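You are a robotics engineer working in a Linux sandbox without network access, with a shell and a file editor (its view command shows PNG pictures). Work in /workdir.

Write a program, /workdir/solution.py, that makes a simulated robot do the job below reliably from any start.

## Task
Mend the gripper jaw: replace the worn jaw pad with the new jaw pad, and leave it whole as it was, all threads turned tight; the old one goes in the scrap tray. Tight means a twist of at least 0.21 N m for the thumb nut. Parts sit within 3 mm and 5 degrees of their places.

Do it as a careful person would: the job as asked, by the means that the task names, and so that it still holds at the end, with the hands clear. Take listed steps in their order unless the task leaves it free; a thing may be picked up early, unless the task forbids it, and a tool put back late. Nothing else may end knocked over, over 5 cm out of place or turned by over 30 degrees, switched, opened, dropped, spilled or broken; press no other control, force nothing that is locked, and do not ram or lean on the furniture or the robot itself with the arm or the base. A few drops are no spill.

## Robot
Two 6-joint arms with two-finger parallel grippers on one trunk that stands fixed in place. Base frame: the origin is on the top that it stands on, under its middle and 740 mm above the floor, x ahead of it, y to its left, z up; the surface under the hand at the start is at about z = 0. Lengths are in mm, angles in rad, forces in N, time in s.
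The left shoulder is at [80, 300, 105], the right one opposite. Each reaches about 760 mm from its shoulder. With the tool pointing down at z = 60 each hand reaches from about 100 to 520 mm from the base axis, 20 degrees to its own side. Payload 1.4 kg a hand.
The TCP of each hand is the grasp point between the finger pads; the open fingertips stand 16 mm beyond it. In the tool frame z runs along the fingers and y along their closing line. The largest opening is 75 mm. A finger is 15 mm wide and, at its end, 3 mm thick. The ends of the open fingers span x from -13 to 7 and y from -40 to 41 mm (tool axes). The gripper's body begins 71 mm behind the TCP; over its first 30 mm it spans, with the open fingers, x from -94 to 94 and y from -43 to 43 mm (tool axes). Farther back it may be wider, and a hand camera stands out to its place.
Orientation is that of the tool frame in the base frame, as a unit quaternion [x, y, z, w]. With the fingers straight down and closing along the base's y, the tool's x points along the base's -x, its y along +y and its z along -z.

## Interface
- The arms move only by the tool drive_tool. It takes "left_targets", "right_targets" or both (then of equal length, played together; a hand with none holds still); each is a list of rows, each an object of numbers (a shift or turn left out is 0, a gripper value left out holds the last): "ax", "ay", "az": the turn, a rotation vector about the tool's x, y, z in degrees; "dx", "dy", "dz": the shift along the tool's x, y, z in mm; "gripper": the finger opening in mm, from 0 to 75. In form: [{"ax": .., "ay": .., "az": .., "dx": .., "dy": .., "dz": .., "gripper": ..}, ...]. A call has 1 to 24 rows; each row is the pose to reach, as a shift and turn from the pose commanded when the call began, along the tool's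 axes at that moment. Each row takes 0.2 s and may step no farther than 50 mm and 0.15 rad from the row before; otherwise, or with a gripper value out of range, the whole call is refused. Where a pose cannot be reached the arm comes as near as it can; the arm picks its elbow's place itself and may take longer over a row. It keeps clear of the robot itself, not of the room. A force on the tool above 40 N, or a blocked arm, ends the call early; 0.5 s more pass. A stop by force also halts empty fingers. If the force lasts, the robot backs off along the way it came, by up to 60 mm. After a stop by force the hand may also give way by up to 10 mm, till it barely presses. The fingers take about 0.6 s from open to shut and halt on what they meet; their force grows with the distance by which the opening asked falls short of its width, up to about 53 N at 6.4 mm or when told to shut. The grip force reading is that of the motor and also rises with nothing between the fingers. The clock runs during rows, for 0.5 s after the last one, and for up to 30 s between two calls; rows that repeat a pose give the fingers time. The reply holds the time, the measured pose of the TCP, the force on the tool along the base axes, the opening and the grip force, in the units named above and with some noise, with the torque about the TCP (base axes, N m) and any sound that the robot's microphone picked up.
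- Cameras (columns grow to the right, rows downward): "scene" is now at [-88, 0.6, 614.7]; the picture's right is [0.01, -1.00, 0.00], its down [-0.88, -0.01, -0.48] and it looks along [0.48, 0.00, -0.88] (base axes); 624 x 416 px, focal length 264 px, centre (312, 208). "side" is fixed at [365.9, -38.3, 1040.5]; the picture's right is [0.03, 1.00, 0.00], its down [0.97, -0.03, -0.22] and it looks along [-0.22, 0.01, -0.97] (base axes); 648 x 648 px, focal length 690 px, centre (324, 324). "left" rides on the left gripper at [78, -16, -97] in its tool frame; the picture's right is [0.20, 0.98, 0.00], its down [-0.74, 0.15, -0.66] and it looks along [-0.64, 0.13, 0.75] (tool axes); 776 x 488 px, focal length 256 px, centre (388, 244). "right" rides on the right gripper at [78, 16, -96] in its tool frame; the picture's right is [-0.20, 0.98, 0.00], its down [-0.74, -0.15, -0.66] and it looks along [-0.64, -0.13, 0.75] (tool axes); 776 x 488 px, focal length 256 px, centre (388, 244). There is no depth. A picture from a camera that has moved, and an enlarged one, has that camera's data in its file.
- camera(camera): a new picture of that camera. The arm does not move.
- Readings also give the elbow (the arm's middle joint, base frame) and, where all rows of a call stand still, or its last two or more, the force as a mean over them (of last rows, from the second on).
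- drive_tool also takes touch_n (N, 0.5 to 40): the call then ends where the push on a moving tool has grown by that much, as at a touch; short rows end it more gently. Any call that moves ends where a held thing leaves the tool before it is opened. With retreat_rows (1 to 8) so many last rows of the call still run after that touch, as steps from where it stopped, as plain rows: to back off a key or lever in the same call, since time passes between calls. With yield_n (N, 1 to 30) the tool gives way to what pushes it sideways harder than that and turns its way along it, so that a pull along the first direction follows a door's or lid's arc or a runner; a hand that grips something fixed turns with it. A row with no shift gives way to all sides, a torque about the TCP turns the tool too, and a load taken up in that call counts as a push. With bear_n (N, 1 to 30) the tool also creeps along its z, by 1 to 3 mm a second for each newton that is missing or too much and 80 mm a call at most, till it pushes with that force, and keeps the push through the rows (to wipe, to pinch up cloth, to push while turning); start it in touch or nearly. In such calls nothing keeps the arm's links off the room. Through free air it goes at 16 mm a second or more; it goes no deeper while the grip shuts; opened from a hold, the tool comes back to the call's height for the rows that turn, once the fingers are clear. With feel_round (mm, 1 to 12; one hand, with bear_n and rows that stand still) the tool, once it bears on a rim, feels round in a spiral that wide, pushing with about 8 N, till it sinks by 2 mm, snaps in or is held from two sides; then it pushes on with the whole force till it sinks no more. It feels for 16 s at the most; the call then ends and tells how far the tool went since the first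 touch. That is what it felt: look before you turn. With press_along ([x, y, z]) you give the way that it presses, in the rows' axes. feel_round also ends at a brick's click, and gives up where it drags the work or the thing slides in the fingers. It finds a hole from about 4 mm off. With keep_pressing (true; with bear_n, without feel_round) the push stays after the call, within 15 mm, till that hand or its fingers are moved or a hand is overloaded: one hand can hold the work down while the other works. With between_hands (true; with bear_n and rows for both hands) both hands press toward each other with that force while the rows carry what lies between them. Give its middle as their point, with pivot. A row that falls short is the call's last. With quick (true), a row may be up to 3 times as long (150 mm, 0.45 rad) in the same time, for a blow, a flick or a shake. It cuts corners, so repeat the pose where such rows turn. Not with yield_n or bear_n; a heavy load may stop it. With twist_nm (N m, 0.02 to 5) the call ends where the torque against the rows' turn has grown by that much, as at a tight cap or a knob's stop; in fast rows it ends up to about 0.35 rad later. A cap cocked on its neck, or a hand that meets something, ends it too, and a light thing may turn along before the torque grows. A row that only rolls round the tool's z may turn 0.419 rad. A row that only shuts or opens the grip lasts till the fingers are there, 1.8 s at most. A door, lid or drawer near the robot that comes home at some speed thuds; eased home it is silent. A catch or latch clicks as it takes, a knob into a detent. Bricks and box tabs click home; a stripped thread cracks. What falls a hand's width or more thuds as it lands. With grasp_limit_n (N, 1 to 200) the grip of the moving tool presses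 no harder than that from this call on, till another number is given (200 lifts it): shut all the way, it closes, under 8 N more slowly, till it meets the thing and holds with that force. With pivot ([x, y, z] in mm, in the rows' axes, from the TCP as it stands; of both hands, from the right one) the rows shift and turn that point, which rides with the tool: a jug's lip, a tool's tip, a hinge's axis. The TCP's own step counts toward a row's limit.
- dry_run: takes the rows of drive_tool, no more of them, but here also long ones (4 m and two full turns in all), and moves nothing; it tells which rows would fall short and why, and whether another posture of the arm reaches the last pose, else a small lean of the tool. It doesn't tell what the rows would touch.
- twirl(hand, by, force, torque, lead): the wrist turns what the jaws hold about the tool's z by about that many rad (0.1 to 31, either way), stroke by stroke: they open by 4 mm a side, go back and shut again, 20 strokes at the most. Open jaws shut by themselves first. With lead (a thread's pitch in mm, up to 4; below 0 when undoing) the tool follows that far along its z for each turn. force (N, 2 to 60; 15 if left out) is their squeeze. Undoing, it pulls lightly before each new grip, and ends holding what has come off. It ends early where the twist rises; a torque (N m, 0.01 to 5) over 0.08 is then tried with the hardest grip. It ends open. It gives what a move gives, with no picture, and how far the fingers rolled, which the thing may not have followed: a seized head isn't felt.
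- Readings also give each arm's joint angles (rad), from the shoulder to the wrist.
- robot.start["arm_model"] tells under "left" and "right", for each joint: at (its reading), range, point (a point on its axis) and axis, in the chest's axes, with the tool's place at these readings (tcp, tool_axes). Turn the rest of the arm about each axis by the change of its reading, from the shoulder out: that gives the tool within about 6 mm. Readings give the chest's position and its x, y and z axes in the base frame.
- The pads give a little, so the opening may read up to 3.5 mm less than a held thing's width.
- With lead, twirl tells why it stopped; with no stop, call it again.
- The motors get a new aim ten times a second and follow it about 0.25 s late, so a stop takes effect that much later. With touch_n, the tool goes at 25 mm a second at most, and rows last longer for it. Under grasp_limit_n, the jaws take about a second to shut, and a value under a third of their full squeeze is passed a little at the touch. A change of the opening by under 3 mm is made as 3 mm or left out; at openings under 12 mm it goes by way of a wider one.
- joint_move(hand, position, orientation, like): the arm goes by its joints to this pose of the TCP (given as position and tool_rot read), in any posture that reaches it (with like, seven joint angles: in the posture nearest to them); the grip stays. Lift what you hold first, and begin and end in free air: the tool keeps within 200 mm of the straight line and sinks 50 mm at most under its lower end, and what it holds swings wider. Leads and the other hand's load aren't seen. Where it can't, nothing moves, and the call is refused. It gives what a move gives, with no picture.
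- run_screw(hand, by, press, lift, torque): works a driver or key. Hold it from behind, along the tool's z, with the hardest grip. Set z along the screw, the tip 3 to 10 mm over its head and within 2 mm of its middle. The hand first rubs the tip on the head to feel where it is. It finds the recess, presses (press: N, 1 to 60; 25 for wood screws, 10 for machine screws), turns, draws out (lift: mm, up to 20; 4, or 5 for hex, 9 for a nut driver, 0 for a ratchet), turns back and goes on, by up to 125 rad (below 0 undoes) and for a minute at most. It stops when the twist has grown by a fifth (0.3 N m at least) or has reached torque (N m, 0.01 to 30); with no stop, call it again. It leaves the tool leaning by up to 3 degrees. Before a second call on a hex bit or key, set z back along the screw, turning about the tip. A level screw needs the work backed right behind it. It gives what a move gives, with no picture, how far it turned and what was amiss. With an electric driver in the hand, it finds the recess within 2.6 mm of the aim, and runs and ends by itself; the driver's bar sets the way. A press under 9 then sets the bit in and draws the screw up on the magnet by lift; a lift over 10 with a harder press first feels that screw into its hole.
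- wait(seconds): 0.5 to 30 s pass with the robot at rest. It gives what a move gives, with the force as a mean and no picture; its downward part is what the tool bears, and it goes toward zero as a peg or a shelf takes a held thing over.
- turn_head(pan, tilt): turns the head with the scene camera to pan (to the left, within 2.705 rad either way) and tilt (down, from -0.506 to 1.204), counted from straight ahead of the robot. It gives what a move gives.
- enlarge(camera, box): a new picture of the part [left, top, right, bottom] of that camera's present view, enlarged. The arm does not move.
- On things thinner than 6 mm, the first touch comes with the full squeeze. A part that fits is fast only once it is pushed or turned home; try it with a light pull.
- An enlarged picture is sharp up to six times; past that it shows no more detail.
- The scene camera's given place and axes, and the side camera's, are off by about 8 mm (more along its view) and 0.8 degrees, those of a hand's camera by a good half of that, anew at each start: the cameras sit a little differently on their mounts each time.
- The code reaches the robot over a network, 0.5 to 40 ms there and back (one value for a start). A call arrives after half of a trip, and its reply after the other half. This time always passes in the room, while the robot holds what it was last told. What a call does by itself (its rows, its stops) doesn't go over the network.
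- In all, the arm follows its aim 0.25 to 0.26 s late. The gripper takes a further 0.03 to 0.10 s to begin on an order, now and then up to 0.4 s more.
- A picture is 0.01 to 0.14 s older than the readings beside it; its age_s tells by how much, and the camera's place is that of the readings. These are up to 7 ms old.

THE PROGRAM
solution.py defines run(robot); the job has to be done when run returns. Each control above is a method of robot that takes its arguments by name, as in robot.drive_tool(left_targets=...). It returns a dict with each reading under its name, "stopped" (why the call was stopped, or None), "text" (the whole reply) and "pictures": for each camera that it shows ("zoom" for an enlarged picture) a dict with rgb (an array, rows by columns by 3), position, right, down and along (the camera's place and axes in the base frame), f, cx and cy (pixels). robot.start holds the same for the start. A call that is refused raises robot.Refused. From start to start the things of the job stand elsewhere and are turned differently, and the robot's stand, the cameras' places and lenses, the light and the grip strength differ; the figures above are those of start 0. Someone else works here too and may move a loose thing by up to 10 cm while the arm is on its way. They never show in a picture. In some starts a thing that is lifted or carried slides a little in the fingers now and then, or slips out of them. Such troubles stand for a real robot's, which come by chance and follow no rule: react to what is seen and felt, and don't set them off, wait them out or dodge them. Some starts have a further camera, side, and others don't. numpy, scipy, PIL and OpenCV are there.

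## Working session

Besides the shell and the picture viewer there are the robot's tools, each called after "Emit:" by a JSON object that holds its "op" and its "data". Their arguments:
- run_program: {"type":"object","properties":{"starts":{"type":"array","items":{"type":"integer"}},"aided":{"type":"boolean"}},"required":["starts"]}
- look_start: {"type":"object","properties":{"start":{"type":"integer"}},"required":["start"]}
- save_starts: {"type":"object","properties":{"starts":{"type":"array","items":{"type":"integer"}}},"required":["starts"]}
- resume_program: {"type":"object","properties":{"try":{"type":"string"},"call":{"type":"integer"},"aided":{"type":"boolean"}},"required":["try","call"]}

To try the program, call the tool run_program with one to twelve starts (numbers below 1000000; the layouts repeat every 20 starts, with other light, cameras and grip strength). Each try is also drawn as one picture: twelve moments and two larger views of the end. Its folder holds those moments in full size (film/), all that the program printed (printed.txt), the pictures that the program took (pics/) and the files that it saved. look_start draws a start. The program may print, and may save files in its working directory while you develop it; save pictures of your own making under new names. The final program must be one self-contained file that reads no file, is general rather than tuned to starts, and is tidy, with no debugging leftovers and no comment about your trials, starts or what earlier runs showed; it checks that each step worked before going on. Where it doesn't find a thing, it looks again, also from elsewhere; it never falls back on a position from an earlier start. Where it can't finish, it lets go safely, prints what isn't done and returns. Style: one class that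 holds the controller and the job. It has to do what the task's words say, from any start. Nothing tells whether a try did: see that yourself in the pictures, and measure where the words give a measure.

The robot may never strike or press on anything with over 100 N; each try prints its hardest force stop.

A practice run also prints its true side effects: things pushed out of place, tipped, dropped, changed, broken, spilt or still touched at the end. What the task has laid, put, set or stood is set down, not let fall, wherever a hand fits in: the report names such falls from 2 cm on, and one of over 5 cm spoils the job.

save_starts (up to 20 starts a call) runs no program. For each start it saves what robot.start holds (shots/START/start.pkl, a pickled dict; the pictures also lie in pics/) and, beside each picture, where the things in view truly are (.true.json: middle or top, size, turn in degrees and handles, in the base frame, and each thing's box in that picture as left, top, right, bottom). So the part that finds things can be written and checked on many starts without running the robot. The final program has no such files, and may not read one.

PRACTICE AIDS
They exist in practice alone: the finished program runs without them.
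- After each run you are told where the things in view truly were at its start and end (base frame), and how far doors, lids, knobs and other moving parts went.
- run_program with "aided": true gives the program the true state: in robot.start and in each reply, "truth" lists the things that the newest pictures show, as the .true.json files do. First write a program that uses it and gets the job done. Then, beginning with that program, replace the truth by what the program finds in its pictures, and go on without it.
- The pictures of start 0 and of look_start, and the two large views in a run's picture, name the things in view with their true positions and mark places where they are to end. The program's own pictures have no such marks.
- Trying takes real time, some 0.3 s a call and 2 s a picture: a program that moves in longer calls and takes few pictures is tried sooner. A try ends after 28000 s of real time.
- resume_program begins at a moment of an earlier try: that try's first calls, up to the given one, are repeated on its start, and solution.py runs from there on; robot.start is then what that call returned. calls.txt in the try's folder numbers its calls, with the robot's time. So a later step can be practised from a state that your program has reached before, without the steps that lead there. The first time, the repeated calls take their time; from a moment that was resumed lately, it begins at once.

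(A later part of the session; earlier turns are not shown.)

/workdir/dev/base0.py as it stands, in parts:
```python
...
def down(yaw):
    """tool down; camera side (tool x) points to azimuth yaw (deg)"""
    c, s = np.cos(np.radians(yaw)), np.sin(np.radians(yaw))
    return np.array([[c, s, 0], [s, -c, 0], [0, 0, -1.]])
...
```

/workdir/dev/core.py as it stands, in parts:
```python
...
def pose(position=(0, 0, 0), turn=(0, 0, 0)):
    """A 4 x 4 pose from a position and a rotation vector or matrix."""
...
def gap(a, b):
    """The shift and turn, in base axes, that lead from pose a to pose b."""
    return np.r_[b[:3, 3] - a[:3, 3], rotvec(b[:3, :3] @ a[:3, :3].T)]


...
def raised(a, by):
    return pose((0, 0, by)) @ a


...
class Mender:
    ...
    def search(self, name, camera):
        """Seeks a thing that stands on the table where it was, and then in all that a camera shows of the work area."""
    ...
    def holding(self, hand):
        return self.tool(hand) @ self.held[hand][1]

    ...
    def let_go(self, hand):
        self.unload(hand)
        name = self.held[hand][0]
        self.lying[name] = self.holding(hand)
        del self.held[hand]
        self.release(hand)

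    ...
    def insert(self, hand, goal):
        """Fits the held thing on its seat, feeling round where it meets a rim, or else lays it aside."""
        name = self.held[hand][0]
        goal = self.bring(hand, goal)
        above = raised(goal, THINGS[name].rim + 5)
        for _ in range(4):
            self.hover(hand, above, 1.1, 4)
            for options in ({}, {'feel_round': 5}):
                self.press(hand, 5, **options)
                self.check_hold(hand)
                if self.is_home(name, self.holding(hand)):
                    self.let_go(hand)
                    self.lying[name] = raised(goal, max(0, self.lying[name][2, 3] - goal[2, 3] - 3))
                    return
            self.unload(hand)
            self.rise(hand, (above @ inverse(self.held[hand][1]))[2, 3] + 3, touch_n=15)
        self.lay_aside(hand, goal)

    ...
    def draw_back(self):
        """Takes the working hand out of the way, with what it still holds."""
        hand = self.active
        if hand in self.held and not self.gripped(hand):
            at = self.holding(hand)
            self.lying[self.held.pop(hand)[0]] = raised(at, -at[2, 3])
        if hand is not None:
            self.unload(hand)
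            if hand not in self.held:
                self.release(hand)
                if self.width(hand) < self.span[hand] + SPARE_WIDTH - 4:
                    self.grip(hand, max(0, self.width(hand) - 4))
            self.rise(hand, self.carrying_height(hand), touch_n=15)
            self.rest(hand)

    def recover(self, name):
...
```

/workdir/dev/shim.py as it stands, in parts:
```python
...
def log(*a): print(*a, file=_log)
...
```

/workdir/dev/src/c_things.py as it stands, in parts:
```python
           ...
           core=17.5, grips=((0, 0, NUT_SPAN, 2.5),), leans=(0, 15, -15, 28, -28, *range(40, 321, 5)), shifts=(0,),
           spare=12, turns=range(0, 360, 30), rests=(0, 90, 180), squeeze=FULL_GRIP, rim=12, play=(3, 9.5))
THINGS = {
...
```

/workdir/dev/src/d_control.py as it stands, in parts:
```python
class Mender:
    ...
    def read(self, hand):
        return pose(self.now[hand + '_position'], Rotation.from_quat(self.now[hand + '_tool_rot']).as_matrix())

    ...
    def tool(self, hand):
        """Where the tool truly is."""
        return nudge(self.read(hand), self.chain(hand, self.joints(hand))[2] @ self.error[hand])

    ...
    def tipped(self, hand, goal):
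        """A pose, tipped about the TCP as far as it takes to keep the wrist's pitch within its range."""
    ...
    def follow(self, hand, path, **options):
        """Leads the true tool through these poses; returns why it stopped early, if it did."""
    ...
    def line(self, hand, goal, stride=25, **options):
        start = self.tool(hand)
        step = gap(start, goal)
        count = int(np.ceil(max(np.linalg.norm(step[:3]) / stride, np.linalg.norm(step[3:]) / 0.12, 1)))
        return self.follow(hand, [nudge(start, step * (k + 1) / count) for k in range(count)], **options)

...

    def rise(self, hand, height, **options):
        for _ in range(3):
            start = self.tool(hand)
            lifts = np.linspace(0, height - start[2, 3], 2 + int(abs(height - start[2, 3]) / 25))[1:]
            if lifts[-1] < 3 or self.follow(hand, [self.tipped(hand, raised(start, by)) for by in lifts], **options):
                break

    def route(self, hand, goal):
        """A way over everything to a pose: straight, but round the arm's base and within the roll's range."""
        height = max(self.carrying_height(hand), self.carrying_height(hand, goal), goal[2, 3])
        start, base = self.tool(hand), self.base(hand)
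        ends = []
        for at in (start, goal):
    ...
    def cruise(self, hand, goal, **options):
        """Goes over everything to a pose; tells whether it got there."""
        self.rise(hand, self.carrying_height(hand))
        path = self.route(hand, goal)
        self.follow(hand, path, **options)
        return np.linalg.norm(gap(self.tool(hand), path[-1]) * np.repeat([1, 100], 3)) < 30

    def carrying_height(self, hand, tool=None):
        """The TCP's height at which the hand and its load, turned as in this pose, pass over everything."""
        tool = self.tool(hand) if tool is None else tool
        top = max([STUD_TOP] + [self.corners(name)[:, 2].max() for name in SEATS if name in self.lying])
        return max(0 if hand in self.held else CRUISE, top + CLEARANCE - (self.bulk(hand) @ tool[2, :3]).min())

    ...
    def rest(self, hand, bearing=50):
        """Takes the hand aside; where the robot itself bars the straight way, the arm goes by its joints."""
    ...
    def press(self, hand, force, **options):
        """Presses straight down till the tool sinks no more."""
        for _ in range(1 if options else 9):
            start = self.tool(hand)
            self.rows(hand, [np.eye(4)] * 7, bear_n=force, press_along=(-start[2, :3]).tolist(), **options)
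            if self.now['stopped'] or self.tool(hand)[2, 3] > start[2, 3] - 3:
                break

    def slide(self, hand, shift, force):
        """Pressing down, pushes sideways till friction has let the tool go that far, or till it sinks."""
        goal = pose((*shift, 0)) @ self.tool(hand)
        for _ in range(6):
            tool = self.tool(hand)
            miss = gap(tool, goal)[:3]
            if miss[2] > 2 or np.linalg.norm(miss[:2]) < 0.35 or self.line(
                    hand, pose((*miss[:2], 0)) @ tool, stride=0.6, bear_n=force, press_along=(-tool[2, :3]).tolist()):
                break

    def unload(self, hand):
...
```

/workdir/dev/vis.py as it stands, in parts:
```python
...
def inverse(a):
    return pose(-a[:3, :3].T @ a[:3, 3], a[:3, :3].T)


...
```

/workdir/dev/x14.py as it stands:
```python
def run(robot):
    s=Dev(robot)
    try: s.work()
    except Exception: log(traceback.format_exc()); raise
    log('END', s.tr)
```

```bash
cd /workdir/runs; grep -n 'TRIAL nut\|!!!!' 045_start419/log.txt | cut -c1-90 | head; L=$(grep -n '!!!!' 045_start419/log.txt | head -1 | cut -d: -f1); sed -n "$((L-22)),$((L+30))p" 045_start419/log.txt | grep -v "fit fixture" | sed 's/press_along[^]]*]//; s/match_along fit//; s/moved.*centre//; s/ M \[[^]]*\]//' | cut -c1-230
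```

```text
898:>>>> TRIAL nut s  p[ -0.6  -1.2 -11.9] s[-0.  -0.5 -6.6] TRUE ([250.0, 60.0, 62.0], -3
914:>>>> TRIAL nut p  p[ 0.1 -0.6 -6.9] TRUE ([250.0, 60.0, 62.0], -33.0, 0)
931:>>>> TRIAL nut p  p[ 0.  -0.7 -7. ] TRUE ([250.0, 60.0, 62.0], -33.0, 0)
963:>>>> TRIAL nut s  p[  2.9   0.2 -13.2] s[  2.2   0.2 -12.9] s[ 0.4 -1.3 -6.9] TRUE ([2
1005:>>>> TRIAL nut F  p[  0.5   0.2 -12.7] s[  0.6   0.4 -12.8] s[  0.7   0.4 -12.8] F[-0
1020:>>>> TRIAL nut p  p[-0.  -0.7 -7.3] TRUE ([250.0, 60.0, 62.0], -34.0, 0)
1061:>>>> TRIAL nut F  p[ -1.9   0.7 -13.7] s[ -1.5   1.3 -14.1] s[ -0.9   1.3 -14. ] F[-1
1077:!!!! mishap left nut the left nut was stopped on its way down
1100:!!!! mishap left nut the way with the left nut was cut short
1170:!!!! mishap left nut the left nut was stopped on its way down
      [988:1]  left nut share 0.83  [257.06  60.83  68.94] tilt 5 [-3.66  3.37] yaw -28.0 TRUE ([250.0, 59.0, 68.0], -34.0, 5)
989 t1109 press<insert<move l x7 {'bear_n': 5, ', 'feel_round': 5} at [257.79  61.26  69.06] yaw -117 sl 8 F [0.1, -0.8, -0.5] w 27.2 the left tool went since the first touch: [0.3, 1.3, -6.2] | stopped in row 7 (left hand): it sa
      [991:1]  left nut share 0.54  [257.75  62.49  62.59] tilt 5 [-4.04  2.1 ] yaw -28.1 TRUE ([250.0, 60.0, 62.0], -36.0, 0)
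      [991:2]  left nut share 0.55  [257.8   62.65  62.43] tilt 5 [-4.17  1.82] yaw -28.1 TRUE ([250.0, 60.0, 62.0], -36.0, 0)
>>>> TRIAL nut F  p[ -1.9   0.7 -13.7] s[ -1.5   1.3 -14.1] s[ -0.9   1.3 -14. ] F[-1.2  0.1 -8.1] TRUE ([250.0, 60.0, 62.0], -36.0, 0)
992 t1111 rise<insert<move l x1 {'touch_n': 15} at [257.06  62.13  68.9 ] yaw -118 sl 8 F [1.4, -1.0, 1.6] w 27.0 stopped in row 1 (left hand): the force on the tool changed by as much as was asked; the commanded pose now lies on 
993 t1112 rise<cruise<bring l x1  at [256.11  63.47  69.63] yaw -117 sl 8 F [-2.5, 3.4, -16.8] w 27.0 
994 t1112 rise<cruise<bring l x1  at [255.24  63.21  70.9 ] yaw -118 sl 8 F [-4.4, 3.6, -29.7] w 26.8 
995 t1113 rise<cruise<bring l x1  at [257.66  62.46  71.47] yaw -117 sl 8 F [1.8, -2.5, 4.2] w 26.4 stops so far: 1, the hardest at 42 N | stopped in row 1 (left hand): the force on the tool passed its limit at 42 N (the readings 
996 t1117 cruise<bring<bring l x17  at [256.05  61.95  72.4 ] yaw 122 sl 7 F [0.8, -1.2, -8.7] w 26.4 stops so far: 1, the hardest at 42 N
      [998:1]  left nut share 0.82  [257.21  62.08  62.86] tilt 2 [ 1.16 -1.03] yaw -148.4 TRUE ([250.0, 60.0, 62.0], -163.0, 0)
999 t1119 line<settle<hover l x1 {'touch_n': 15} at [256.9   62.72  72.03] yaw 121 sl 6 F [2.9, -2.1, -14.4] w 26.4 stops so far: 1, the hardest at 42 N
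1000 t1120 line<settle<hover l x1 {'touch_n': 15} at [256.82  62.91  72.33] yaw 121 sl 6 F [3.0, -2.6, -19.7] w 26.4 stops so far: 1, the hardest at 42 N
1001 t1120 line<settle<hover l x1 {'touch_n': 15} at [256.82  62.99  72.59] yaw 121 sl 6 F [3.1, -1.1, -24.9] w 26.4 stops so far: 1, the hardest at 42 N
1002 t1121 line<settle<hover l x1 {'touch_n': 15} at [256.87  63.18  72.71] yaw 121 sl 6 F [4.4, -0.7, -28.8] w 26.4 stops so far: 1, the hardest at 42 N
      [1004:1]  left nut share 0.82  [257.33  62.24  63.05] tilt 1 [ 0.72 -1.05] yaw -149.3 TRUE ([250.0, 60.0, 62.0], -164.0, 0)
1005 t1123 line<settle<hover l x1 {'touch_n': 15} at [257.18  62.7   72.64] yaw 121 sl 6 F [5.7, -0.1, -34.4] w 26.4 stops so far: 1, the hardest at 42 N
1006 t1123 line<settle<hover l x1 {'touch_n': 15} at [258.82  61.05  71.03] yaw 121 sl 6 F [1.0, -1.6, 2.8] w 26.4 stops so far: 2, the hardest at 42 N | stopped in row 1 (left hand): the force on the tool passed its limit at 40 N
!!!! mishap left nut the left nut was stopped on its way down
#### mishap at call 1006
1007 t1125 rise<draw_back<recover l x1 {'touch_n': 15} at [258.57  61.12  71.07] yaw 121 sl 6 F [0.0, -0.2, 0.4] w 26.4 stops so far: 2, the hardest at 42 N | stopped in row 1 (left hand): the force on the tool changed by as much 
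1008 t1126 rise<cruise<rest l x1  at [258.09  62.87  71.87] yaw 121 sl 6 F [-4.5, 4.9, -17.3] w 26.4 stops so far: 2, the hardest at 42 N
1009 t1126 rise<cruise<rest l x1  at [258.12  62.82  72.45] yaw 121 sl 3 F [-6.1, 7.2, -31.1] w 26.4 stops so far: 2, the hardest at 42 N
1010 t1127 rise<cruise<rest l x1  at [259.73  61.35  73.14] yaw 121 sl 3 F [1.4, -2.7, 6.2] w 26.4 stops so far: 3, the hardest at 42 N | stopped in row 1 (left hand): the force on the tool passed its limit at 42 N (the readings a
1011 t1129 cruise<rest<draw_back l x22  at [259.21  62.61  75.23] yaw 131 sl 15 F [-4.4, 3.5, -1.9] w 27.6 stops so far: 4, the hardest at 42 N | stopped in row 6 (left hand): the force on the tool passed its limit at 40 N (the re
1012 t1129 rise<cruise<rest l x1  at [258.51  63.94  76.1 ] yaw 130 sl 13 F [-8.0, 2.4, -15.2] w 27.4 stops so far: 4, the hardest at 42 N
1013 t1130 rise<cruise<rest l x1  at [258.56  64.    76.68] yaw 130 sl 11 F [-7.0, 1.1, -23.4] w 27.4 stops so far: 4, the hardest at 42 N
1014 t1131 rise<cruise<rest l x1  at [259.03  62.27  75.92] yaw 129 sl 10 F [0.5, -2.0, 2.8] w 27.4 stops so far: 5, the hardest at 42 N | stopped in row 1 (left hand): the force on the tool passed its limit at 40 N (the readings 
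1015 t1133 cruise<rest<draw_back l x20  at [258.79  63.6   78.39] yaw 136 sl 20 F [-3.9, 3.8, -0.6] w 28.7 stops so far: 6, the hardest at 46 N | stopped in row 5 (left hand): the force on the tool passed its limit at 46 N (the re
1016 t1134 rest<draw_back<recover l x0 {'hand': 'left', 'position': [198.09933608260596, 464.59955527058025, 115.0], 'orientation': [-0.42261826174069933, 0.9063077870366499, 5.549534652183772e-17, -2.5877905075098288e-17], 'like'
      [1018:0] search fit tray share 0.78  [ 274.23 -318.92   18.45] tilt 1 [-0.09  0.55] yaw 0.8 TRUE ([260.0, -320.0, 18.0], -90.0, 0)
      [1018:1] search fit tray share 0.81  [ 273.83 -318.66   18.96] tilt 0 [-0.27  0.32] yaw 1.0 TRUE ([260.0, -320.0, 18.0], -90.0, 0)
>>>> review ['tray'] unseen []
#### move left nut home at call 1018
      [1020:1]  left nut share 0.28  [257.52  57.81  62.52] tilt 29 [13.27 24.61] yaw -126.6 TRUE ([250.0, 60.0, 62.0], -143.0, 0)
      [1020:2]  left nut share 0.40  [256.37  61.37  62.53] tilt 31 [ 5.68 29.38] yaw -126.6 TRUE ([250.0, 60.0, 62.0], -143.0, 0)
1021 t1136 rise<cruise<bring l x1  at [259.32  70.09  82.7 ] yaw 148 sl 28 F [-4.8, 0.6, -11.4] w 29.3 stops so far: 7, the hardest at 55 N
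1022 t1136 rise<cruise<bring l x1  at [259.02  69.78  84.42] yaw 146 sl 25 F [-10.3, -4.1, -18.6] w 28.5 stops so far: 7, the hardest at 55 N
1023 t1137 rise<cruise<bring l x1  at [258.68  70.3   85.44] yaw 146 sl 25 F [-12.8, -5.1, -27.6] w 28.3 stops so far: 7, the hardest at 55 N
1024 t1138 cruise<bring<bring l x5  at [264.15  68.44 128.67] yaw 136 sl 17 F [-0.6, -0.1, 0.0] w 0.0 stops so far: 7, the hardest at 55 N | stopped in row 3 (left hand): the held thing left the tool; the commanded pose is now the
!!!! mishap left nut the way with the left nut was cut short
#### mishap at call 1024
1025 t1140 grip<release<draw_back l x1 {'grasp_limit_n': 200, 'g': 44} at [264.03  68.4  128.77] yaw 136 sl 17 F [1.7, -0.5, 1.1] w 43.7 stops so far: 7, the hardest at 55 N
1026 t1144 cruise<rest<draw_back l x18  at [200.76 465.23 115.35] yaw -130 sl 1 F [2.3, 0.3, 0.6] w 43.7 stops so far: 7, the hardest at 55 N
      [1028:0] search fit tray share 0.77  [ 273.88 -318.87   18.94] tilt 0 [-0.15  0.27] yaw 1.0 TRUE ([260.0, -320.0, 18.0], -90.0, 0)
      [1028:1] search fit tray share 0.76  [ 273.85 -318.85   18.98] tilt 0 [-0.18  0.28] yaw 1.0 TRUE ([260.0, -320.0, 18.0], -90.0, 0)
      [1029:0] search fit tray share 0.77  [ 274.04 -318.95   18.78] tilt 0 [-0.06  0.34] yaw 0.9 TRUE ([260.0, -320.0, 18.0], -90.0, 0)
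      [1029:1] search fit tray share 0.77  [ 273.98 -318.9    18.86] tilt 0 [-0.06  0.34] yaw 0.9 TRUE ([260.0, -320.0, 18.0], -90.0, 0)
```

```bash
cd /workdir/runs; python - <<'E'
import glob,re,numpy as np
R=[];Z=[]
for f in sorted(glob.glob('04[34]_*/log.txt')):
    prev=None;cur=''
    for l in open(f):
        if l.startswith('####'): cur=l[10:19]
        m=re.search(r' F \[([^\]]*)\]',l)
        if not m: continue
        F=np.array(eval(m.group(1)))
        if 'rise<take' in l and 'rise<' not in prev[1]: R.append((round(float(np.linalg.norm(F-prev[0])),1),round(F[2]-prev[0][2],1),cur,f[:12]))
        prev=(F,l)
print(len(R),sorted(R)[::-1][:8])
E
grep -h "stopped in row" 04[34]_*/log.txt | grep -v "stroke<run_down\|unscrew" | sed 's/^[0-9]* t[0-9]* //' | awk '{print $1}' | sort | uniq -c
```

```text
207 [(13.8, np.float64(-11.9), 'frame hom', '043_start406'), (13.2, np.float64(-13.1), 'frame hom', '044_start415'), (12.6, np.float64(-8.9), 'frame on ', '043_start406'), (12.4, np.float64(-9.8), 'frame hom', '044_start419'), (12.1, np.float64(-8.8), 'frame on ', '043_start402'), (11.9, np.float64(-9.9), 'frame hom', '043_start407'), (11.3, np.float64(-10.7), 'frame hom', '043_start404'), (11.0, np.float64(-8.4), 'frame on ', '044_start416')]
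      1 cruise<bring<bring
      1 grip<pick<take
      2 line<settle<hover
      8 press<insert<move
      1 rise<cruise<bring
      1 rise<take<move
```

```bash
cd /workdir/runs; python - <<'E'
import glob,re,numpy as np
R=[]
for f in sorted(glob.glob('045_*/log.txt')):
    for l in open(f):
        m=re.search(r' F \[([^\]]*)\]',l)
        if m and 'line<slide' in l: F=np.array(eval(m.group(1))); R.append(np.hypot(*F[:2]))
print(len(R),np.percentile(R,[50,75,90,97,100]))
E
cd /workdir/dev; python - <<'E'
def sub(f,a,b):
    s=open('src/'+f).read(); assert s.count(a)==1,(f,a,s.count(a)); open('src/'+f,'w').write(s.replace(a,b))
sub('c_things.py','rim=12, play=(3, 9.5))','rim=12, play=(3, 10.2))')
sub('d_control.py','''    def rise(self, hand, height, **options):
        for _ in range(3):
            start = self.tool(hand)
            lifts = np.linspace(0, height - start[2, 3], 2 + int(abs(height - start[2, 3]) / 25))[1:]
            if lifts[-1] < 3 or self.follow(hand, [self.tipped(hand, raised(start, by)) for by in lifts], **options):
                break
''','''    def rise(self, hand, height, **options):
        """Lifts the tool to a height; tells whether nothing held it down."""
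        low = self.tool(hand)[2, 3]
        for _ in range(3):
            start = self.tool(hand)
            lifts = np.linspace(0, height - start[2, 3], 2 + int(abs(height - start[2, 3]) / 25))[1:]
            if lifts[-1] < 3:
                break
            if self.follow(hand, [self.tipped(hand, raised(start, by)) for by in lifts], **options):
                return not self.now['stopped'] or self.tool(hand)[2, 3] > low + 5
        return True
''')
sub('d_control.py','''        self.rise(hand, self.carrying_height(hand))
        path = self.route(hand, goal)
''','''        if not self.rise(hand, self.carrying_height(hand)):
            return False
        path = self.route(hand, goal)
''')
sub('d_control.py','''            if miss[2] > 2 or np.linalg.norm(miss[:2]) < 0.35 or self.line(
                    hand, pose((*miss[:2], 0)) @ tool, stride=0.6, bear_n=force, press_along=(-tool[2, :3]).tolist()):
                break
''','''            if miss[2] > 2 or np.hypot(*miss[:2]) < 0.35 or np.hypot(*self.now[hand + '_force'][:2]) > 14:
                break
            self.line(hand, pose((*np.clip(miss[:2], -4, 4), 0)) @ tool, stride=0.6, bear_n=force,
                      press_along=(-tool[2, :3]).tolist())
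''')
sub('f_handling.py','''        """Fits the held thing on its seat, feeling round where it meets a rim, or else lays it aside."""
''','''        """Fits the held thing on its seat, or else lays it aside. From a rim it slides there or feels its way."""
''')
sub('f_handling.py','''            for options in ({}, {'feel_round': 5}):
                self.press(hand, 5, **options)
''','''            for slides, options in ((False, {}), (True, {}), (True, {}), (False, {'feel_round': 5})):
                if slides:
                    self.slide(hand, gap(self.holding(hand), goal)[:2], 5)
                self.press(hand, 5, **options)
''')
sub('f_handling.py','''            self.rise(hand, (above @ inverse(self.held[hand][1]))[2, 3] + 3, touch_n=15)
''','''            if not self.rise(hand, (above @ inverse(self.held[hand][1]))[2, 3] + 3, touch_n=15):
                raise RuntimeError(f'the {name} is caught at its seat')
''')
sub('h_job.py','''        self.rise(hand, self.carrying_height(hand))

    def move''','''        if not self.rise(hand, self.carrying_height(hand), touch_n=20):
            raise RuntimeError(f'the {name} does not lift')

    def move''')
sub('h_job.py','''        """Takes the working hand out of the way, with what it still holds."""''','''        """Takes the working hand out of the way, with what it still holds, unless that is caught."""''')
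sub('h_job.py','''            self.rise(hand, self.carrying_height(hand), touch_n=15)
            self.rest(hand)
''','''            if not self.rise(hand, self.carrying_height(hand), touch_n=15) and hand in self.held:
                self.let_go(hand)
            self.rest(hand)
''')
E
./mk.sh x14.py; awk 'length>120' core.py
```

```text
532 [2.20567188 3.08747462 4.13291535 5.96223003 9.625487  ]
```

Emit:
{"op": "run_program", "data": {"starts": [430,431,432,433,434,435,436,437,438,439,440,441]}}

```text
start 430: the program ran to its end; ended at 1255 s after 863 calls; force stops 0; side effects: none; picture: runs/046_start430/film.png
truly, at the start (base frame, mm): new jaw pad middle [270.0, 237.0, 13.0], turned 124.0 degrees; clamp frame middle [250.0, -30.0, 38.0], turned -90.0 degrees; thumb nut middle [250.0, 60.0, 55.0], turned -90.0 degrees; thumb nut middle [250.0, -120.0, 55.0], turned -90.0 degrees; worn jaw pad middle [250.0, -30.0, 42.0], turned -90.0 degrees; jaw scrap top [260.0, -320.0, 4.0], turned -90.0 degrees; scrap tray middle [260.0, -320.0, 18.0], turned -90.0 degrees; leaflet middle [504.0, 96.0, 133.0], turned -86.0 degrees; marker pen middle [620.0, 440.0, 9.0], turned -75.0 degrees; folding rule middle [620.0, -510.0, 17.0], turned -97.0 degrees
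truly, at the end (base frame, mm): new jaw pad middle [250.0, -30.0, 42.0], turned 90.0 degrees; clamp frame middle [249.0, -30.0, 38.0], turned -90.0 degrees; thumb nut middle [250.0, 60.0, 54.0], turned 97.0 degrees; thumb nut middle [250.0, -120.0, 55.0], turned -108.0 degrees; worn jaw pad middle [263.0, -322.0, 17.0], turned 90.0 degrees; jaw scrap top [260.0, -320.0, 4.0], turned -90.0 degrees; scrap tray middle [260.0, -320.0, 18.0], turned -90.0 degrees; folding rule middle [620.0, -510.0, 17.0], turned -97.0 degrees; marker pen middle [620.0, 440.0, 9.0], turned -75.0 degrees
The right nut bears 0.36 N m.
The left nut bears 0.49 N m.
The right nut bears 0.38 N m.
The jaw is mended.

start 431: the program ran to its end; ended at 1282 s after 885 calls; force stops 0; side effects: none; picture: runs/046_start431/film.png
truly, at the start (base frame, mm): new jaw pad middle [168.0, 210.0, 13.0], turned 59.0 degrees; clamp frame middle [200.0, -80.0, 38.0], turned -90.0 degrees; thumb nut middle [200.0, 10.0, 55.0], turned -90.0 degrees; thumb nut middle [200.0, -170.0, 55.0], turned -90.0 degrees; worn jaw pad middle [200.0, -80.0, 42.0], turned -90.0 degrees; jaw scrap top [210.0, -370.0, 4.0], turned -90.0 degrees; scrap tray middle [210.0, -370.0, 18.0], turned -90.0 degrees; marker pen middle [570.0, 390.0, 9.0], turned -75.0 degrees; leaflet middle [496.0, -71.0, 133.0], turned -109.0 degrees; folding rule middle [570.0, -560.0, 17.0], turned -97.0 degrees
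truly, at the end (base frame, mm): new jaw pad middle [199.0, -81.0, 42.0], turned 90.0 degrees; clamp frame middle [200.0, -80.0, 38.0], turned -90.0 degrees; thumb nut middle [200.0, 10.0, 54.0], turned -68.0 degrees; thumb nut middle [200.0, -170.0, 55.0], turned -49.0 degrees; worn jaw pad middle [213.0, -369.0, 17.0], turned 90.0 degrees; jaw scrap top [210.0, -370.0, 4.0], turned -90.0 degrees; scrap tray middle [210.0, -370.0, 18.0], turned -90.0 degrees; folding rule middle [570.0, -560.0, 17.0], turned -97.0 degrees; marker pen middle [570.0, 390.0, 9.0], turned -75.0 degrees
The right nut bears 0.64 N m.
The left nut bears 0.50 N m.
The right nut bears 0.41 N m.
The jaw is mended.

start 432: the program ran to its end; ended at 1261 s after 872 calls; force stops 0; side effects: none; picture: runs/046_start432/film.png
truly, at the start (base frame, mm): new jaw pad middle [194.0, 197.0, 13.0], turned -89.0 degrees; clamp frame middle [300.0, 20.0, 38.0], turned -90.0 degrees; thumb nut middle [300.0, 110.0, 55.0], turned -90.0 degrees; thumb nut middle [300.0, -70.0, 55.0], turned -90.0 degrees; worn jaw pad middle [300.0, 20.0, 42.0], turned -90.0 degrees; jaw scrap top [310.0, -270.0, 4.0], turned -90.0 degrees; scrap tray middle [310.0, -270.0, 18.0], turned -90.0 degrees; folding rule middle [670.0, -460.0, 17.0], turned -97.0 degrees; leaflet middle [583.0, 2.0, 133.0], turned -105.0 degrees; marker pen middle [670.0, 490.0, 9.0], turned -75.0 degrees
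truly, at the end (base frame, mm): new jaw pad middle [300.0, 19.0, 42.0], turned -90.0 degrees; clamp frame middle [299.0, 20.0, 38.0], turned -90.0 degrees; thumb nut middle [300.0, 110.0, 54.0], turned 88.0 degrees; thumb nut middle [300.0, -70.0, 55.0], turned 71.0 degrees; worn jaw pad middle [311.0, -270.0, 17.0], turned -89.0 degrees; jaw scrap top [310.0, -270.0, 4.0], turned -90.0 degrees; scrap tray middle [310.0, -270.0, 18.0], turned -90.0 degrees
The right nut bears 0.69 N m.
The left nut bears 0.42 N m.
The right nut bears 0.52 N m.
The jaw is mended.

start 433: the program ran to its end; ended at 1240 s after 851 calls; force stops 0; side effects: none; picture: runs/046_start433/film.png
truly, at the start (base frame, mm): new jaw pad middle [135.0, 64.0, 13.0], turned 10.0 degrees; clamp frame middle [300.0, -80.0, 38.0], turned -90.0 degrees; thumb nut middle [300.0, 10.0, 55.0], turned -90.0 degrees; thumb nut middle [300.0, -170.0, 55.0], turned -90.0 degrees; worn jaw pad middle [300.0, -80.0, 42.0], turned -90.0 degrees; jaw scrap top [310.0, -370.0, 4.0], turned -90.0 degrees; scrap tray middle [310.0, -370.0, 18.0], turned -90.0 degrees; leaflet middle [580.0, -153.0, 133.0], turned -97.0 degrees; marker pen middle [670.0, 390.0, 9.0], turned -75.0 degrees; folding rule middle [670.0, -560.0, 17.0], turned -97.0 degrees
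truly, at the end (base frame, mm): new jaw pad middle [300.0, -81.0, 42.0], turned 90.0 degrees; clamp frame middle [300.0, -80.0, 38.0], turned -91.0 degrees; thumb nut middle [300.0, 10.0, 54.0], turned -134.0 degrees; thumb nut middle [300.0, -170.0, 55.0], turned -118.0 degrees; worn jaw pad middle [311.0, -371.0, 17.0], turned 90.0 degrees; jaw scrap top [310.0, -370.0, 4.0], turned -90.0 degrees; scrap tray middle [310.0, -370.0, 18.0], turned -90.0 degrees
The right nut bears 0.35 N m.
The left nut bears 0.42 N m.
The right nut bears 0.51 N m.
The jaw is mended.

start 434: the program ran to its end; ended at 1213 s after 805 calls; force stops 0; side effects: none; picture: runs/046_start434/film.png
truly, at the start (base frame, mm): new jaw pad middle [201.0, 337.0, 13.0], turned -56.0 degrees; clamp frame middle [300.0, 20.0, 38.0], turned -90.0 degrees; thumb nut middle [300.0, 110.0, 55.0], turned -90.0 degrees; thumb nut middle [300.0, -70.0, 55.0], turned -90.0 degrees; worn jaw pad middle [300.0, 20.0, 42.0], turned -90.0 degrees; jaw scrap top [310.0, -270.0, 4.0], turned -90.0 degrees; scrap tray middle [310.0, -270.0, 18.0], turned -90.0 degrees; leaflet middle [543.0, -81.0, 133.0], turned -94.0 degrees; folding rule middle [670.0, -460.0, 17.0], turned -97.0 degrees; marker pen middle [670.0, 490.0, 9.0], turned -75.0 degrees
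truly, at the end (base frame, mm): new jaw pad middle [299.0, 20.0, 42.0], turned -90.0 degrees; clamp frame middle [300.0, 21.0, 38.0], turned -90.0 degrees; thumb nut middle [300.0, 110.0, 54.0], turned 180.0 degrees; thumb nut middle [300.0, -70.0, 55.0], turned 47.0 degrees; worn jaw pad middle [311.0, -269.0, 17.0], turned -90.0 degrees; jaw scrap top [310.0, -270.0, 4.0], turned -90.0 degrees; scrap tray middle [310.0, -270.0, 18.0], turned -90.0 degrees
The right nut bears 0.53 N m.
The left nut bears 0.46 N m.
The right nut bears 0.35 N m.
The jaw is mended.

start 435: the program ran to its end; ended at 1245 s after 840 calls; force stops 0; side effects: none; picture: runs/046_start435/film.png
truly, at the start (base frame, mm): new jaw pad middle [263.0, 395.0, 13.0], turned 54.0 degrees; clamp frame middle [250.0, 70.0, 38.0], turned -90.0 degrees; thumb nut middle [250.0, 160.0, 55.0], turned -90.0 degrees; thumb nut middle [250.0, -20.0, 55.0], turned -90.0 degrees; worn jaw pad middle [250.0, 70.0, 42.0], turned -90.0 degrees; jaw scrap top [260.0, -220.0, 4.0], turned -90.0 degrees; leaflet middle [540.0, 177.0, 133.0], turned -73.0 degrees; scrap tray middle [260.0, -220.0, 18.0], turned -90.0 degrees; folding rule middle [620.0, -410.0, 17.0], turned -97.0 degrees; marker pen middle [620.0, 540.0, 9.0], turned -75.0 degrees
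truly, at the end (base frame, mm): new jaw pad middle [249.0, 70.0, 42.0], turned -90.0 degrees; clamp frame middle [249.0, 70.0, 38.0], turned -90.0 degrees; thumb nut middle [250.0, 160.0, 54.0], turned -27.0 degrees; thumb nut middle [250.0, -20.0, 55.0], turned -103.0 degrees; worn jaw pad middle [261.0, -221.0, 17.0], turned -90.0 degrees; jaw scrap top [260.0, -220.0, 4.0], turned -90.0 degrees; scrap tray middle [260.0, -220.0, 18.0], turned -90.0 degrees; folding rule middle [620.0, -410.0, 17.0], turned -97.0 degrees; marker pen middle [620.0, 540.0, 9.0], turned -75.0 degrees; leaflet middle [540.0, 177.0, 133.0], turned -73.0 degrees
The right nut bears 0.35 N m.
The left nut bears 0.48 N m.
The right nut bears 0.41 N m.
The jaw is mended.

start 436: the program ran to its end; ended at 1255 s after 875 calls; force stops 0; side effects: none; picture: runs/046_start436/film.png
truly, at the start (base frame, mm): new jaw pad middle [271.0, 207.0, 13.0], turned -23.0 degrees; clamp frame middle [300.0, -80.0, 38.0], turned -90.0 degrees; thumb nut middle [300.0, 10.0, 55.0], turned -90.0 degrees; thumb nut middle [300.0, -170.0, 55.0], turned -90.0 degrees; worn jaw pad middle [300.0, -80.0, 42.0], turned -90.0 degrees; jaw scrap top [310.0, -370.0, 4.0], turned -90.0 degrees; scrap tray middle [310.0, -370.0, 18.0], turned -90.0 degrees; leaflet middle [549.0, 40.0, 133.0], turned -100.0 degrees; marker pen middle [670.0, 390.0, 9.0], turned -75.0 degrees; folding rule middle [670.0, -560.0, 17.0], turned -97.0 degrees
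truly, at the end (base frame, mm): new jaw pad middle [300.0, -81.0, 42.0], turned -90.0 degrees; clamp frame middle [300.0, -80.0, 38.0], turned -91.0 degrees; thumb nut middle [300.0, 10.0, 54.0], turned 133.0 degrees; thumb nut middle [300.0, -170.0, 55.0], turned -117.0 degrees; worn jaw pad middle [312.0, -371.0, 17.0], turned 90.0 degrees; jaw scrap top [310.0, -370.0, 4.0], turned -90.0 degrees; scrap tray middle [310.0, -370.0, 18.0], turned -90.0 degrees
The right nut bears 0.42 N m.
The left nut bears 0.44 N m.
The right nut bears 0.39 N m.
The jaw is mended.

start 437: the program ran to its end; ended at 1229 s after 839 calls; force stops 0; side effects: none; picture: runs/046_start437/film.png
truly, at the start (base frame, mm): new jaw pad middle [229.0, 283.0, 13.0], turned -53.0 degrees; clamp frame middle [300.0, 20.0, 38.0], turned -90.0 degrees; thumb nut middle [300.0, 110.0, 55.0], turned -90.0 degrees; thumb nut middle [300.0, -70.0, 55.0], turned -90.0 degrees; worn jaw pad middle [300.0, 20.0, 42.0], turned -90.0 degrees; jaw scrap top [310.0, -270.0, 4.0], turned -90.0 degrees; scrap tray middle [310.0, -270.0, 18.0], turned -90.0 degrees; leaflet middle [511.0, 10.0, 133.0], turned -94.0 degrees; folding rule middle [670.0, -460.0, 17.0], turned -97.0 degrees; marker pen middle [670.0, 490.0, 9.0], turned -75.0 degrees
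truly, at the end (base frame, mm): new jaw pad middle [299.0, 20.0, 42.0], turned -90.0 degrees; clamp frame middle [299.0, 20.0, 38.0], turned -90.0 degrees; thumb nut middle [300.0, 110.0, 54.0], turned -29.0 degrees; thumb nut middle [300.0, -70.0, 55.0], turned -136.0 degrees; worn jaw pad middle [311.0, -270.0, 17.0], turned -90.0 degrees; jaw scrap top [310.0, -270.0, 4.0], turned -90.0 degrees; scrap tray middle [310.0, -270.0, 18.0], turned -90.0 degrees
The right nut bears 0.40 N m.
The left nut bears 0.51 N m.
The right nut bears 0.43 N m.
The jaw is mended.

start 438: the program ran to its end; ended at 1399 s after 1027 calls; force stops 0; side effects: none; picture: runs/046_start438/film.png
truly, at the start (base frame, mm): new jaw pad middle [276.0, 300.0, 13.0], turned -38.0 degrees; clamp frame middle [250.0, -30.0, 38.0], turned -90.0 degrees; thumb nut middle [250.0, 60.0, 55.0], turned -90.0 degrees; thumb nut middle [250.0, -120.0, 55.0], turned -90.0 degrees; worn jaw pad middle [250.0, -30.0, 42.0], turned -90.0 degrees; jaw scrap top [260.0, -320.0, 4.0], turned -90.0 degrees; scrap tray middle [260.0, -320.0, 18.0], turned -90.0 degrees; marker pen middle [620.0, 440.0, 9.0], turned -75.0 degrees; leaflet middle [579.0, 46.0, 133.0], turned -91.0 degrees; folding rule middle [620.0, -510.0, 17.0], turned -97.0 degrees
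truly, at the end (base frame, mm): new jaw pad middle [250.0, -31.0, 42.0], turned -90.0 degrees; clamp frame middle [249.0, -30.0, 38.0], turned -90.0 degrees; thumb nut middle [250.0, 60.0, 54.0], turned -114.0 degrees; thumb nut middle [250.0, -120.0, 55.0], turned -13.0 degrees; worn jaw pad middle [259.0, -319.0, 17.0], turned 90.0 degrees; jaw scrap top [260.0, -320.0, 4.0], turned -90.0 degrees; scrap tray middle [260.0, -320.0, 18.0], turned -90.0 degrees; marker pen middle [620.0, 440.0, 9.0], turned -75.0 degrees; folding rule middle [620.0, -510.0, 17.0], turned -97.0 degrees
The right nut bears 0.55 N m.
The left nut bears 0.46 N m.
The right nut bears 0.40 N m.
The jaw is mended.

start 439: the program ran to its end; ended at 1343 s after 908 calls; force stops 0; side effects: none; picture: runs/046_start439/film.png
truly, at the start (base frame, mm): new jaw pad middle [248.0, 248.0, 13.0], turned 133.0 degrees; clamp frame middle [250.0, -30.0, 38.0], turned -90.0 degrees; thumb nut middle [250.0, 60.0, 55.0], turned -90.0 degrees; thumb nut middle [250.0, -120.0, 55.0], turned -90.0 degrees; worn jaw pad middle [250.0, -30.0, 42.0], turned -90.0 degrees; jaw scrap top [260.0, -320.0, 4.0], turned -90.0 degrees; scrap tray middle [260.0, -320.0, 18.0], turned -90.0 degrees; marker pen middle [620.0, 440.0, 9.0], turned -75.0 degrees; leaflet middle [457.0, -24.0, 133.0], turned -93.0 degrees; folding rule middle [620.0, -510.0, 17.0], turned -97.0 degrees
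truly, at the end (base frame, mm): new jaw pad middle [250.0, -30.0, 42.0], turned 90.0 degrees; clamp frame middle [249.0, -30.0, 38.0], turned -90.0 degrees; thumb nut middle [250.0, 60.0, 54.0], turned -45.0 degrees; thumb nut middle [250.0, -120.0, 55.0], turned -16.0 degrees; worn jaw pad middle [261.0, -321.0, 17.0], turned 90.0 degrees; jaw scrap top [260.0, -320.0, 4.0], turned -90.0 degrees; scrap tray middle [260.0, -320.0, 18.0], turned -90.0 degrees; marker pen middle [620.0, 440.0, 9.0], turned -75.0 degrees; folding rule middle [620.0, -510.0, 17.0], turned -97.0 degrees
Mishap: the new pad is not where it was.
The right nut bears 0.66 N m.
The left nut bears 0.43 N m.
The right nut bears 0.36 N m.
The jaw is mended.

start 440: the program ran to its end; ended at 1616 s after 1166 calls; force stops 0; side effects: none; picture: runs/046_start440/film.png
truly, at the start (base frame, mm): new jaw pad middle [252.0, 298.0, 13.0], turned -57.0 degrees; clamp frame middle [250.0, -30.0, 38.0], turned -90.0 degrees; thumb nut middle [250.0, 60.0, 55.0], turned -90.0 degrees; thumb nut middle [250.0, -120.0, 55.0], turned -90.0 degrees; worn jaw pad middle [250.0, -30.0, 42.0], turned -90.0 degrees; jaw scrap top [260.0, -320.0, 4.0], turned -90.0 degrees; scrap tray middle [260.0, -320.0, 18.0], turned -90.0 degrees; marker pen middle [620.0, 440.0, 9.0], turned -75.0 degrees; leaflet middle [455.0, 8.0, 133.0], turned -86.0 degrees; folding rule middle [620.0, -510.0, 17.0], turned -97.0 degrees
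truly, at the end (base frame, mm): new jaw pad middle [249.0, -30.0, 42.0], turned -90.0 degrees; clamp frame middle [250.0, -30.0, 38.0], turned -90.0 degrees; thumb nut middle [250.0, 60.0, 54.0], turned -171.0 degrees; thumb nut middle [250.0, -120.0, 55.0], turned 14.0 degrees; worn jaw pad middle [264.0, -319.0, 17.0], turned 89.0 degrees; jaw scrap top [260.0, -320.0, 4.0], turned -90.0 degrees; scrap tray middle [260.0, -320.0, 18.0], turned -90.0 degrees; folding rule middle [620.0, -510.0, 17.0], turned -97.0 degrees; marker pen middle [620.0, 440.0, 9.0], turned -75.0 degrees
Mishap: the frame has slipped out of the fingers.
Mishap: the frame is not where it was.
Mishap: the frame is not where it was.
Mishap: the frame is not where it was.
Mishap: the frame is not where it was.
Mishap: the frame is not where it was.
Mishap: the frame is not where it was.
Mishap: the frame is not where it was.
Mishap: the frame did not come down on its place.
The right nut bears 0.46 N m.
The left nut bears 0.41 N m.
The right nut bears 0.37 N m.
The jaw is mended.

start 441: the program ran to its end; ended at 1285 s after 864 calls; force stops 0; side effects: none; picture: runs/046_start441/film.png
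truly, at the start (base frame, mm): new jaw pad middle [254.0, 235.0, 13.0], turned -159.0 degrees; clamp frame middle [300.0, 20.0, 38.0], turned -90.0 degrees; thumb nut middle [300.0, 110.0, 55.0], turned -90.0 degrees; thumb nut middle [300.0, -70.0, 55.0], turned -90.0 degrees; worn jaw pad middle [300.0, 20.0, 42.0], turned -90.0 degrees; jaw scrap top [310.0, -270.0, 4.0], turned -90.0 degrees; scrap tray middle [310.0, -270.0, 18.0], turned -90.0 degrees; leaflet middle [547.0, 66.0, 133.0], turned -94.0 degrees; folding rule middle [670.0, -460.0, 17.0], turned -97.0 degrees; marker pen middle [670.0, 490.0, 9.0], turned -75.0 degrees
truly, at the end (base frame, mm): new jaw pad middle [299.0, 19.0, 42.0], turned 90.0 degrees; clamp frame middle [300.0, 20.0, 38.0], turned -91.0 degrees; thumb nut middle [300.0, 110.0, 54.0], turned 175.0 degrees; thumb nut middle [300.0, -70.0, 55.0], turned -136.0 degrees; worn jaw pad middle [308.0, -272.0, 17.0], turned -90.0 degrees; jaw scrap top [310.0, -270.0, 4.0], turned -90.0 degrees; scrap tray middle [310.0, -270.0, 18.0], turned -90.0 degrees
The right nut bears 0.37 N m.
The left nut bears 0.40 N m.
The right nut bears 0.50 N m.
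The jaw is mended.
```

```bash
cd /workdir/runs; grep '!!!!\|>>>> \|#### move' 046_start440/log.txt | grep -v "review\|drag" | cut -c1-190 | grep -v "examine.*\(nut\|pad\)" | head -50; L=$(grep -n '!!!!' 046_start440/log.txt | sed -n 3p | cut -d: -f1); sed -n "$((L-12)),$((L))p" 046_start440/log.txt | sed 's/press_along[^]]*]//; s/ M \[[^]]*\]//' | cut -c1-230
```

```text
>>>> anchor [250.7 -20. ] [253.96 -33.28]  [ 1.   -1.09]
#### move left nut on the table at call 41
#### move right nut on the table at call 162
#### move frame on the table at call 289
>>>> grasp frame right margin 10 span 52 at [ 0. -0. 19.] slant 0 tool slant 0 z [-0.  0. -1.] ease 0.34
#### move worn pad in the tray at call 324
>>>> grasp worn pad right margin 10 span 29 at [ 0.  -0.  22.5] slant 0 tool slant 0 z [-0.  0. -1.] ease 0.33
#### move new pad home at call 358
>>>> grasp new pad left margin 10 span 29 at [-0.    1.65 22.36] slant 10 tool slant 10 z [ 0.1  -0.14 -0.98] ease 0.36
#### move frame home at call 400
>>>> grasp frame right margin 10 span 52 at [ 0. -0. 19.] slant 0 tool slant 0 z [-0.  0. -1.] ease 0.36
!!!! mishap frame the frame has slipped out of the fingers
>>>> examine [446] frame True guess [213.   6.] centre [201.85 -13.4   21.83] tilt 42 yaw -0 
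#### move frame home at call 454
>>>> grasp frame right margin 10 span 10 at [21.    2.43 18.79] slant 10 tool slant 43 z [ 0.66 -0.17 -0.73] ease 0.18
!!!! mishap frame the frame is not where it was
>>>> examine [482] frame True guess [213.   6.] centre [202.23 -13.44  21.15] tilt 40 yaw -0 
#### move frame home at call 490
>>>> grasp frame left margin 10 span 10 at [21.   -2.43 18.79] slant 10 tool slant 41 z [ 0.64  0.17 -0.75] ease 0.25
!!!! mishap frame the frame is not where it was
>>>> examine [516] frame True guess [213.   6.] centre [202.37 -13.33  20.66] tilt 40 yaw -0 
#### move frame home at call 524
>>>> grasp frame right margin 10 span 10 at [21.    2.43 18.79] slant 10 tool slant 41 z [ 0.63 -0.18 -0.75] ease 0.23
!!!! mishap frame the frame is not where it was
>>>> examine [550] frame True guess [213.   6.] centre [202.25 -13.41  21.01] tilt 40 yaw -0 
#### move frame home at call 558
>>>> grasp frame left margin 10 span 10 at [21.   -2.43 18.79] slant 10 tool slant 41 z [ 0.63  0.17 -0.75] ease 0.26
!!!! mishap frame the frame is not where it was
>>>> examine [585] frame True guess [213.   6.] centre [202.45 -13.37  20.55] tilt 40 yaw -0 
#### move frame home at call 593
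>>>> grasp frame left margin 10 span 10 at [21.   -4.79 18.16] slant 20 tool slant 44 z [ 0.61  0.34 -0.72] ease 0.10
!!!! mishap frame the frame is not where it was
>>>> examine [621] frame True guess [213.   6.] centre [202.48 -13.38  20.54] tilt 40 yaw -0 
#### move frame home at call 629
>>>> grasp frame right margin 10 span 10 at [21.    4.79 18.16] slant 20 tool slant 44 z [ 0.61 -0.34 -0.71] ease 0.17
!!!! mishap frame the frame is not where it was
>>>> examine [654] frame True guess [213.   6.] centre [202.33 -13.42  20.59] tilt 40 yaw -0 
#### move frame home at call 662
>>>> grasp frame right margin 10 span 10 at [21.    2.43 18.79] slant 10 tool slant 41 z [ 0.64 -0.17 -0.75] ease 0.22
!!!! mishap frame the frame is not where it was
>>>> examine [687] frame True guess [213.   6.] centre [202.3  -13.48  21.  ] tilt 40 yaw -0 
#### move frame home at call 695
>>>> grasp frame right margin 10 span 10 at [21.   -6.57 17.36] slant 28 tool slant 48 z [ 0.57  0.47 -0.67] ease 0.16
!!!! mishap frame the frame did not come down on its place
#### move frame home at call 732
#### move frame home at call 751
>>>> grasp frame right margin 10 span 52 at [ 0.   -6.57 17.36] slant 28 tool slant 27 z [ 0.01  0.46 -0.89] ease 0.36
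#### move left nut home at call 802
>>>> grasp left nut left margin 10 span 27 at [-0.  0. 20.] slant 0 tool slant 0 z [ 0. -0. -1.] ease 0.36
#### move right nut home at call 944
#### move frame home at call 490
491 t680 grip<pick<take l x1 {'grasp_limit_n': 200, 'g': 27} at [199.67 464.59 114.88] yaw -130 sl 0 F [0.4, 0.4, -0.3] w 27.0 
492 dry_run every row is in reach
>>>> grasp frame left margin 10 span 10 at [21.   -2.43 18.79] slant 10 tool slant 41 z [ 0.64  0.17 -0.75] ease 0.25
493 t685 cruise<approach<approach l x24  at [194.97  35.23  97.03] yaw 103 sl 37 F [-0.2, 3.4, -0.5] w 27.0 
494 t686 cruise<approach<approach l x2  at [195.46 -20.35  98.18] yaw 96 sl 41 F [0.0, -0.5, 1.0] w 27.0 
      [496:0] look fit fixture share 0.92 moved [1.77 0.21 0.83] [ 0.46 -0.53 -0.18]
      [496:1] match_along fit frame share 0.53 moved [-2.85 -0.12  3.56] [ 2.02 -1.2   1.44] centre [199.38 -13.56  24.71] tilt 42 [-38.02  -2.51] yaw -0.5 
      [496:2] match_along fit frame share 0.10 moved [24.5  15.33  3.18] [ 0.28 -0.01 -1.49] centre [225.73 -73.16  25.14] tilt 42 [-38.09  -1.73] yaw -2.2 
      [496:3] match_along fit frame share 0.54 moved [-2.38 -3.09  2.29] [-1.12 -0.15 -1.33] centre [197.91 -53.62  25.64] tilt 42 [-38.18  -0.79] yaw -0.8 
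      [496:4] match_along fit frame share 0.52 moved [-0.62 -0.05  0.86] [-1.31  0.17 -1.22] centre [197.85  23.35  26.94] tilt 41 [-37.93  -0.72] yaw -0.5 
      [496:5] match_along fit frame share 0.61 moved [  0.24 -11.18  -0.17] [-1.51  0.52 -1.33] centre [197.78  50.18  27.3 ] tilt 41 [-37.67  -0.49] yaw -0.5 
!!!! mishap frame the frame is not where it was
```

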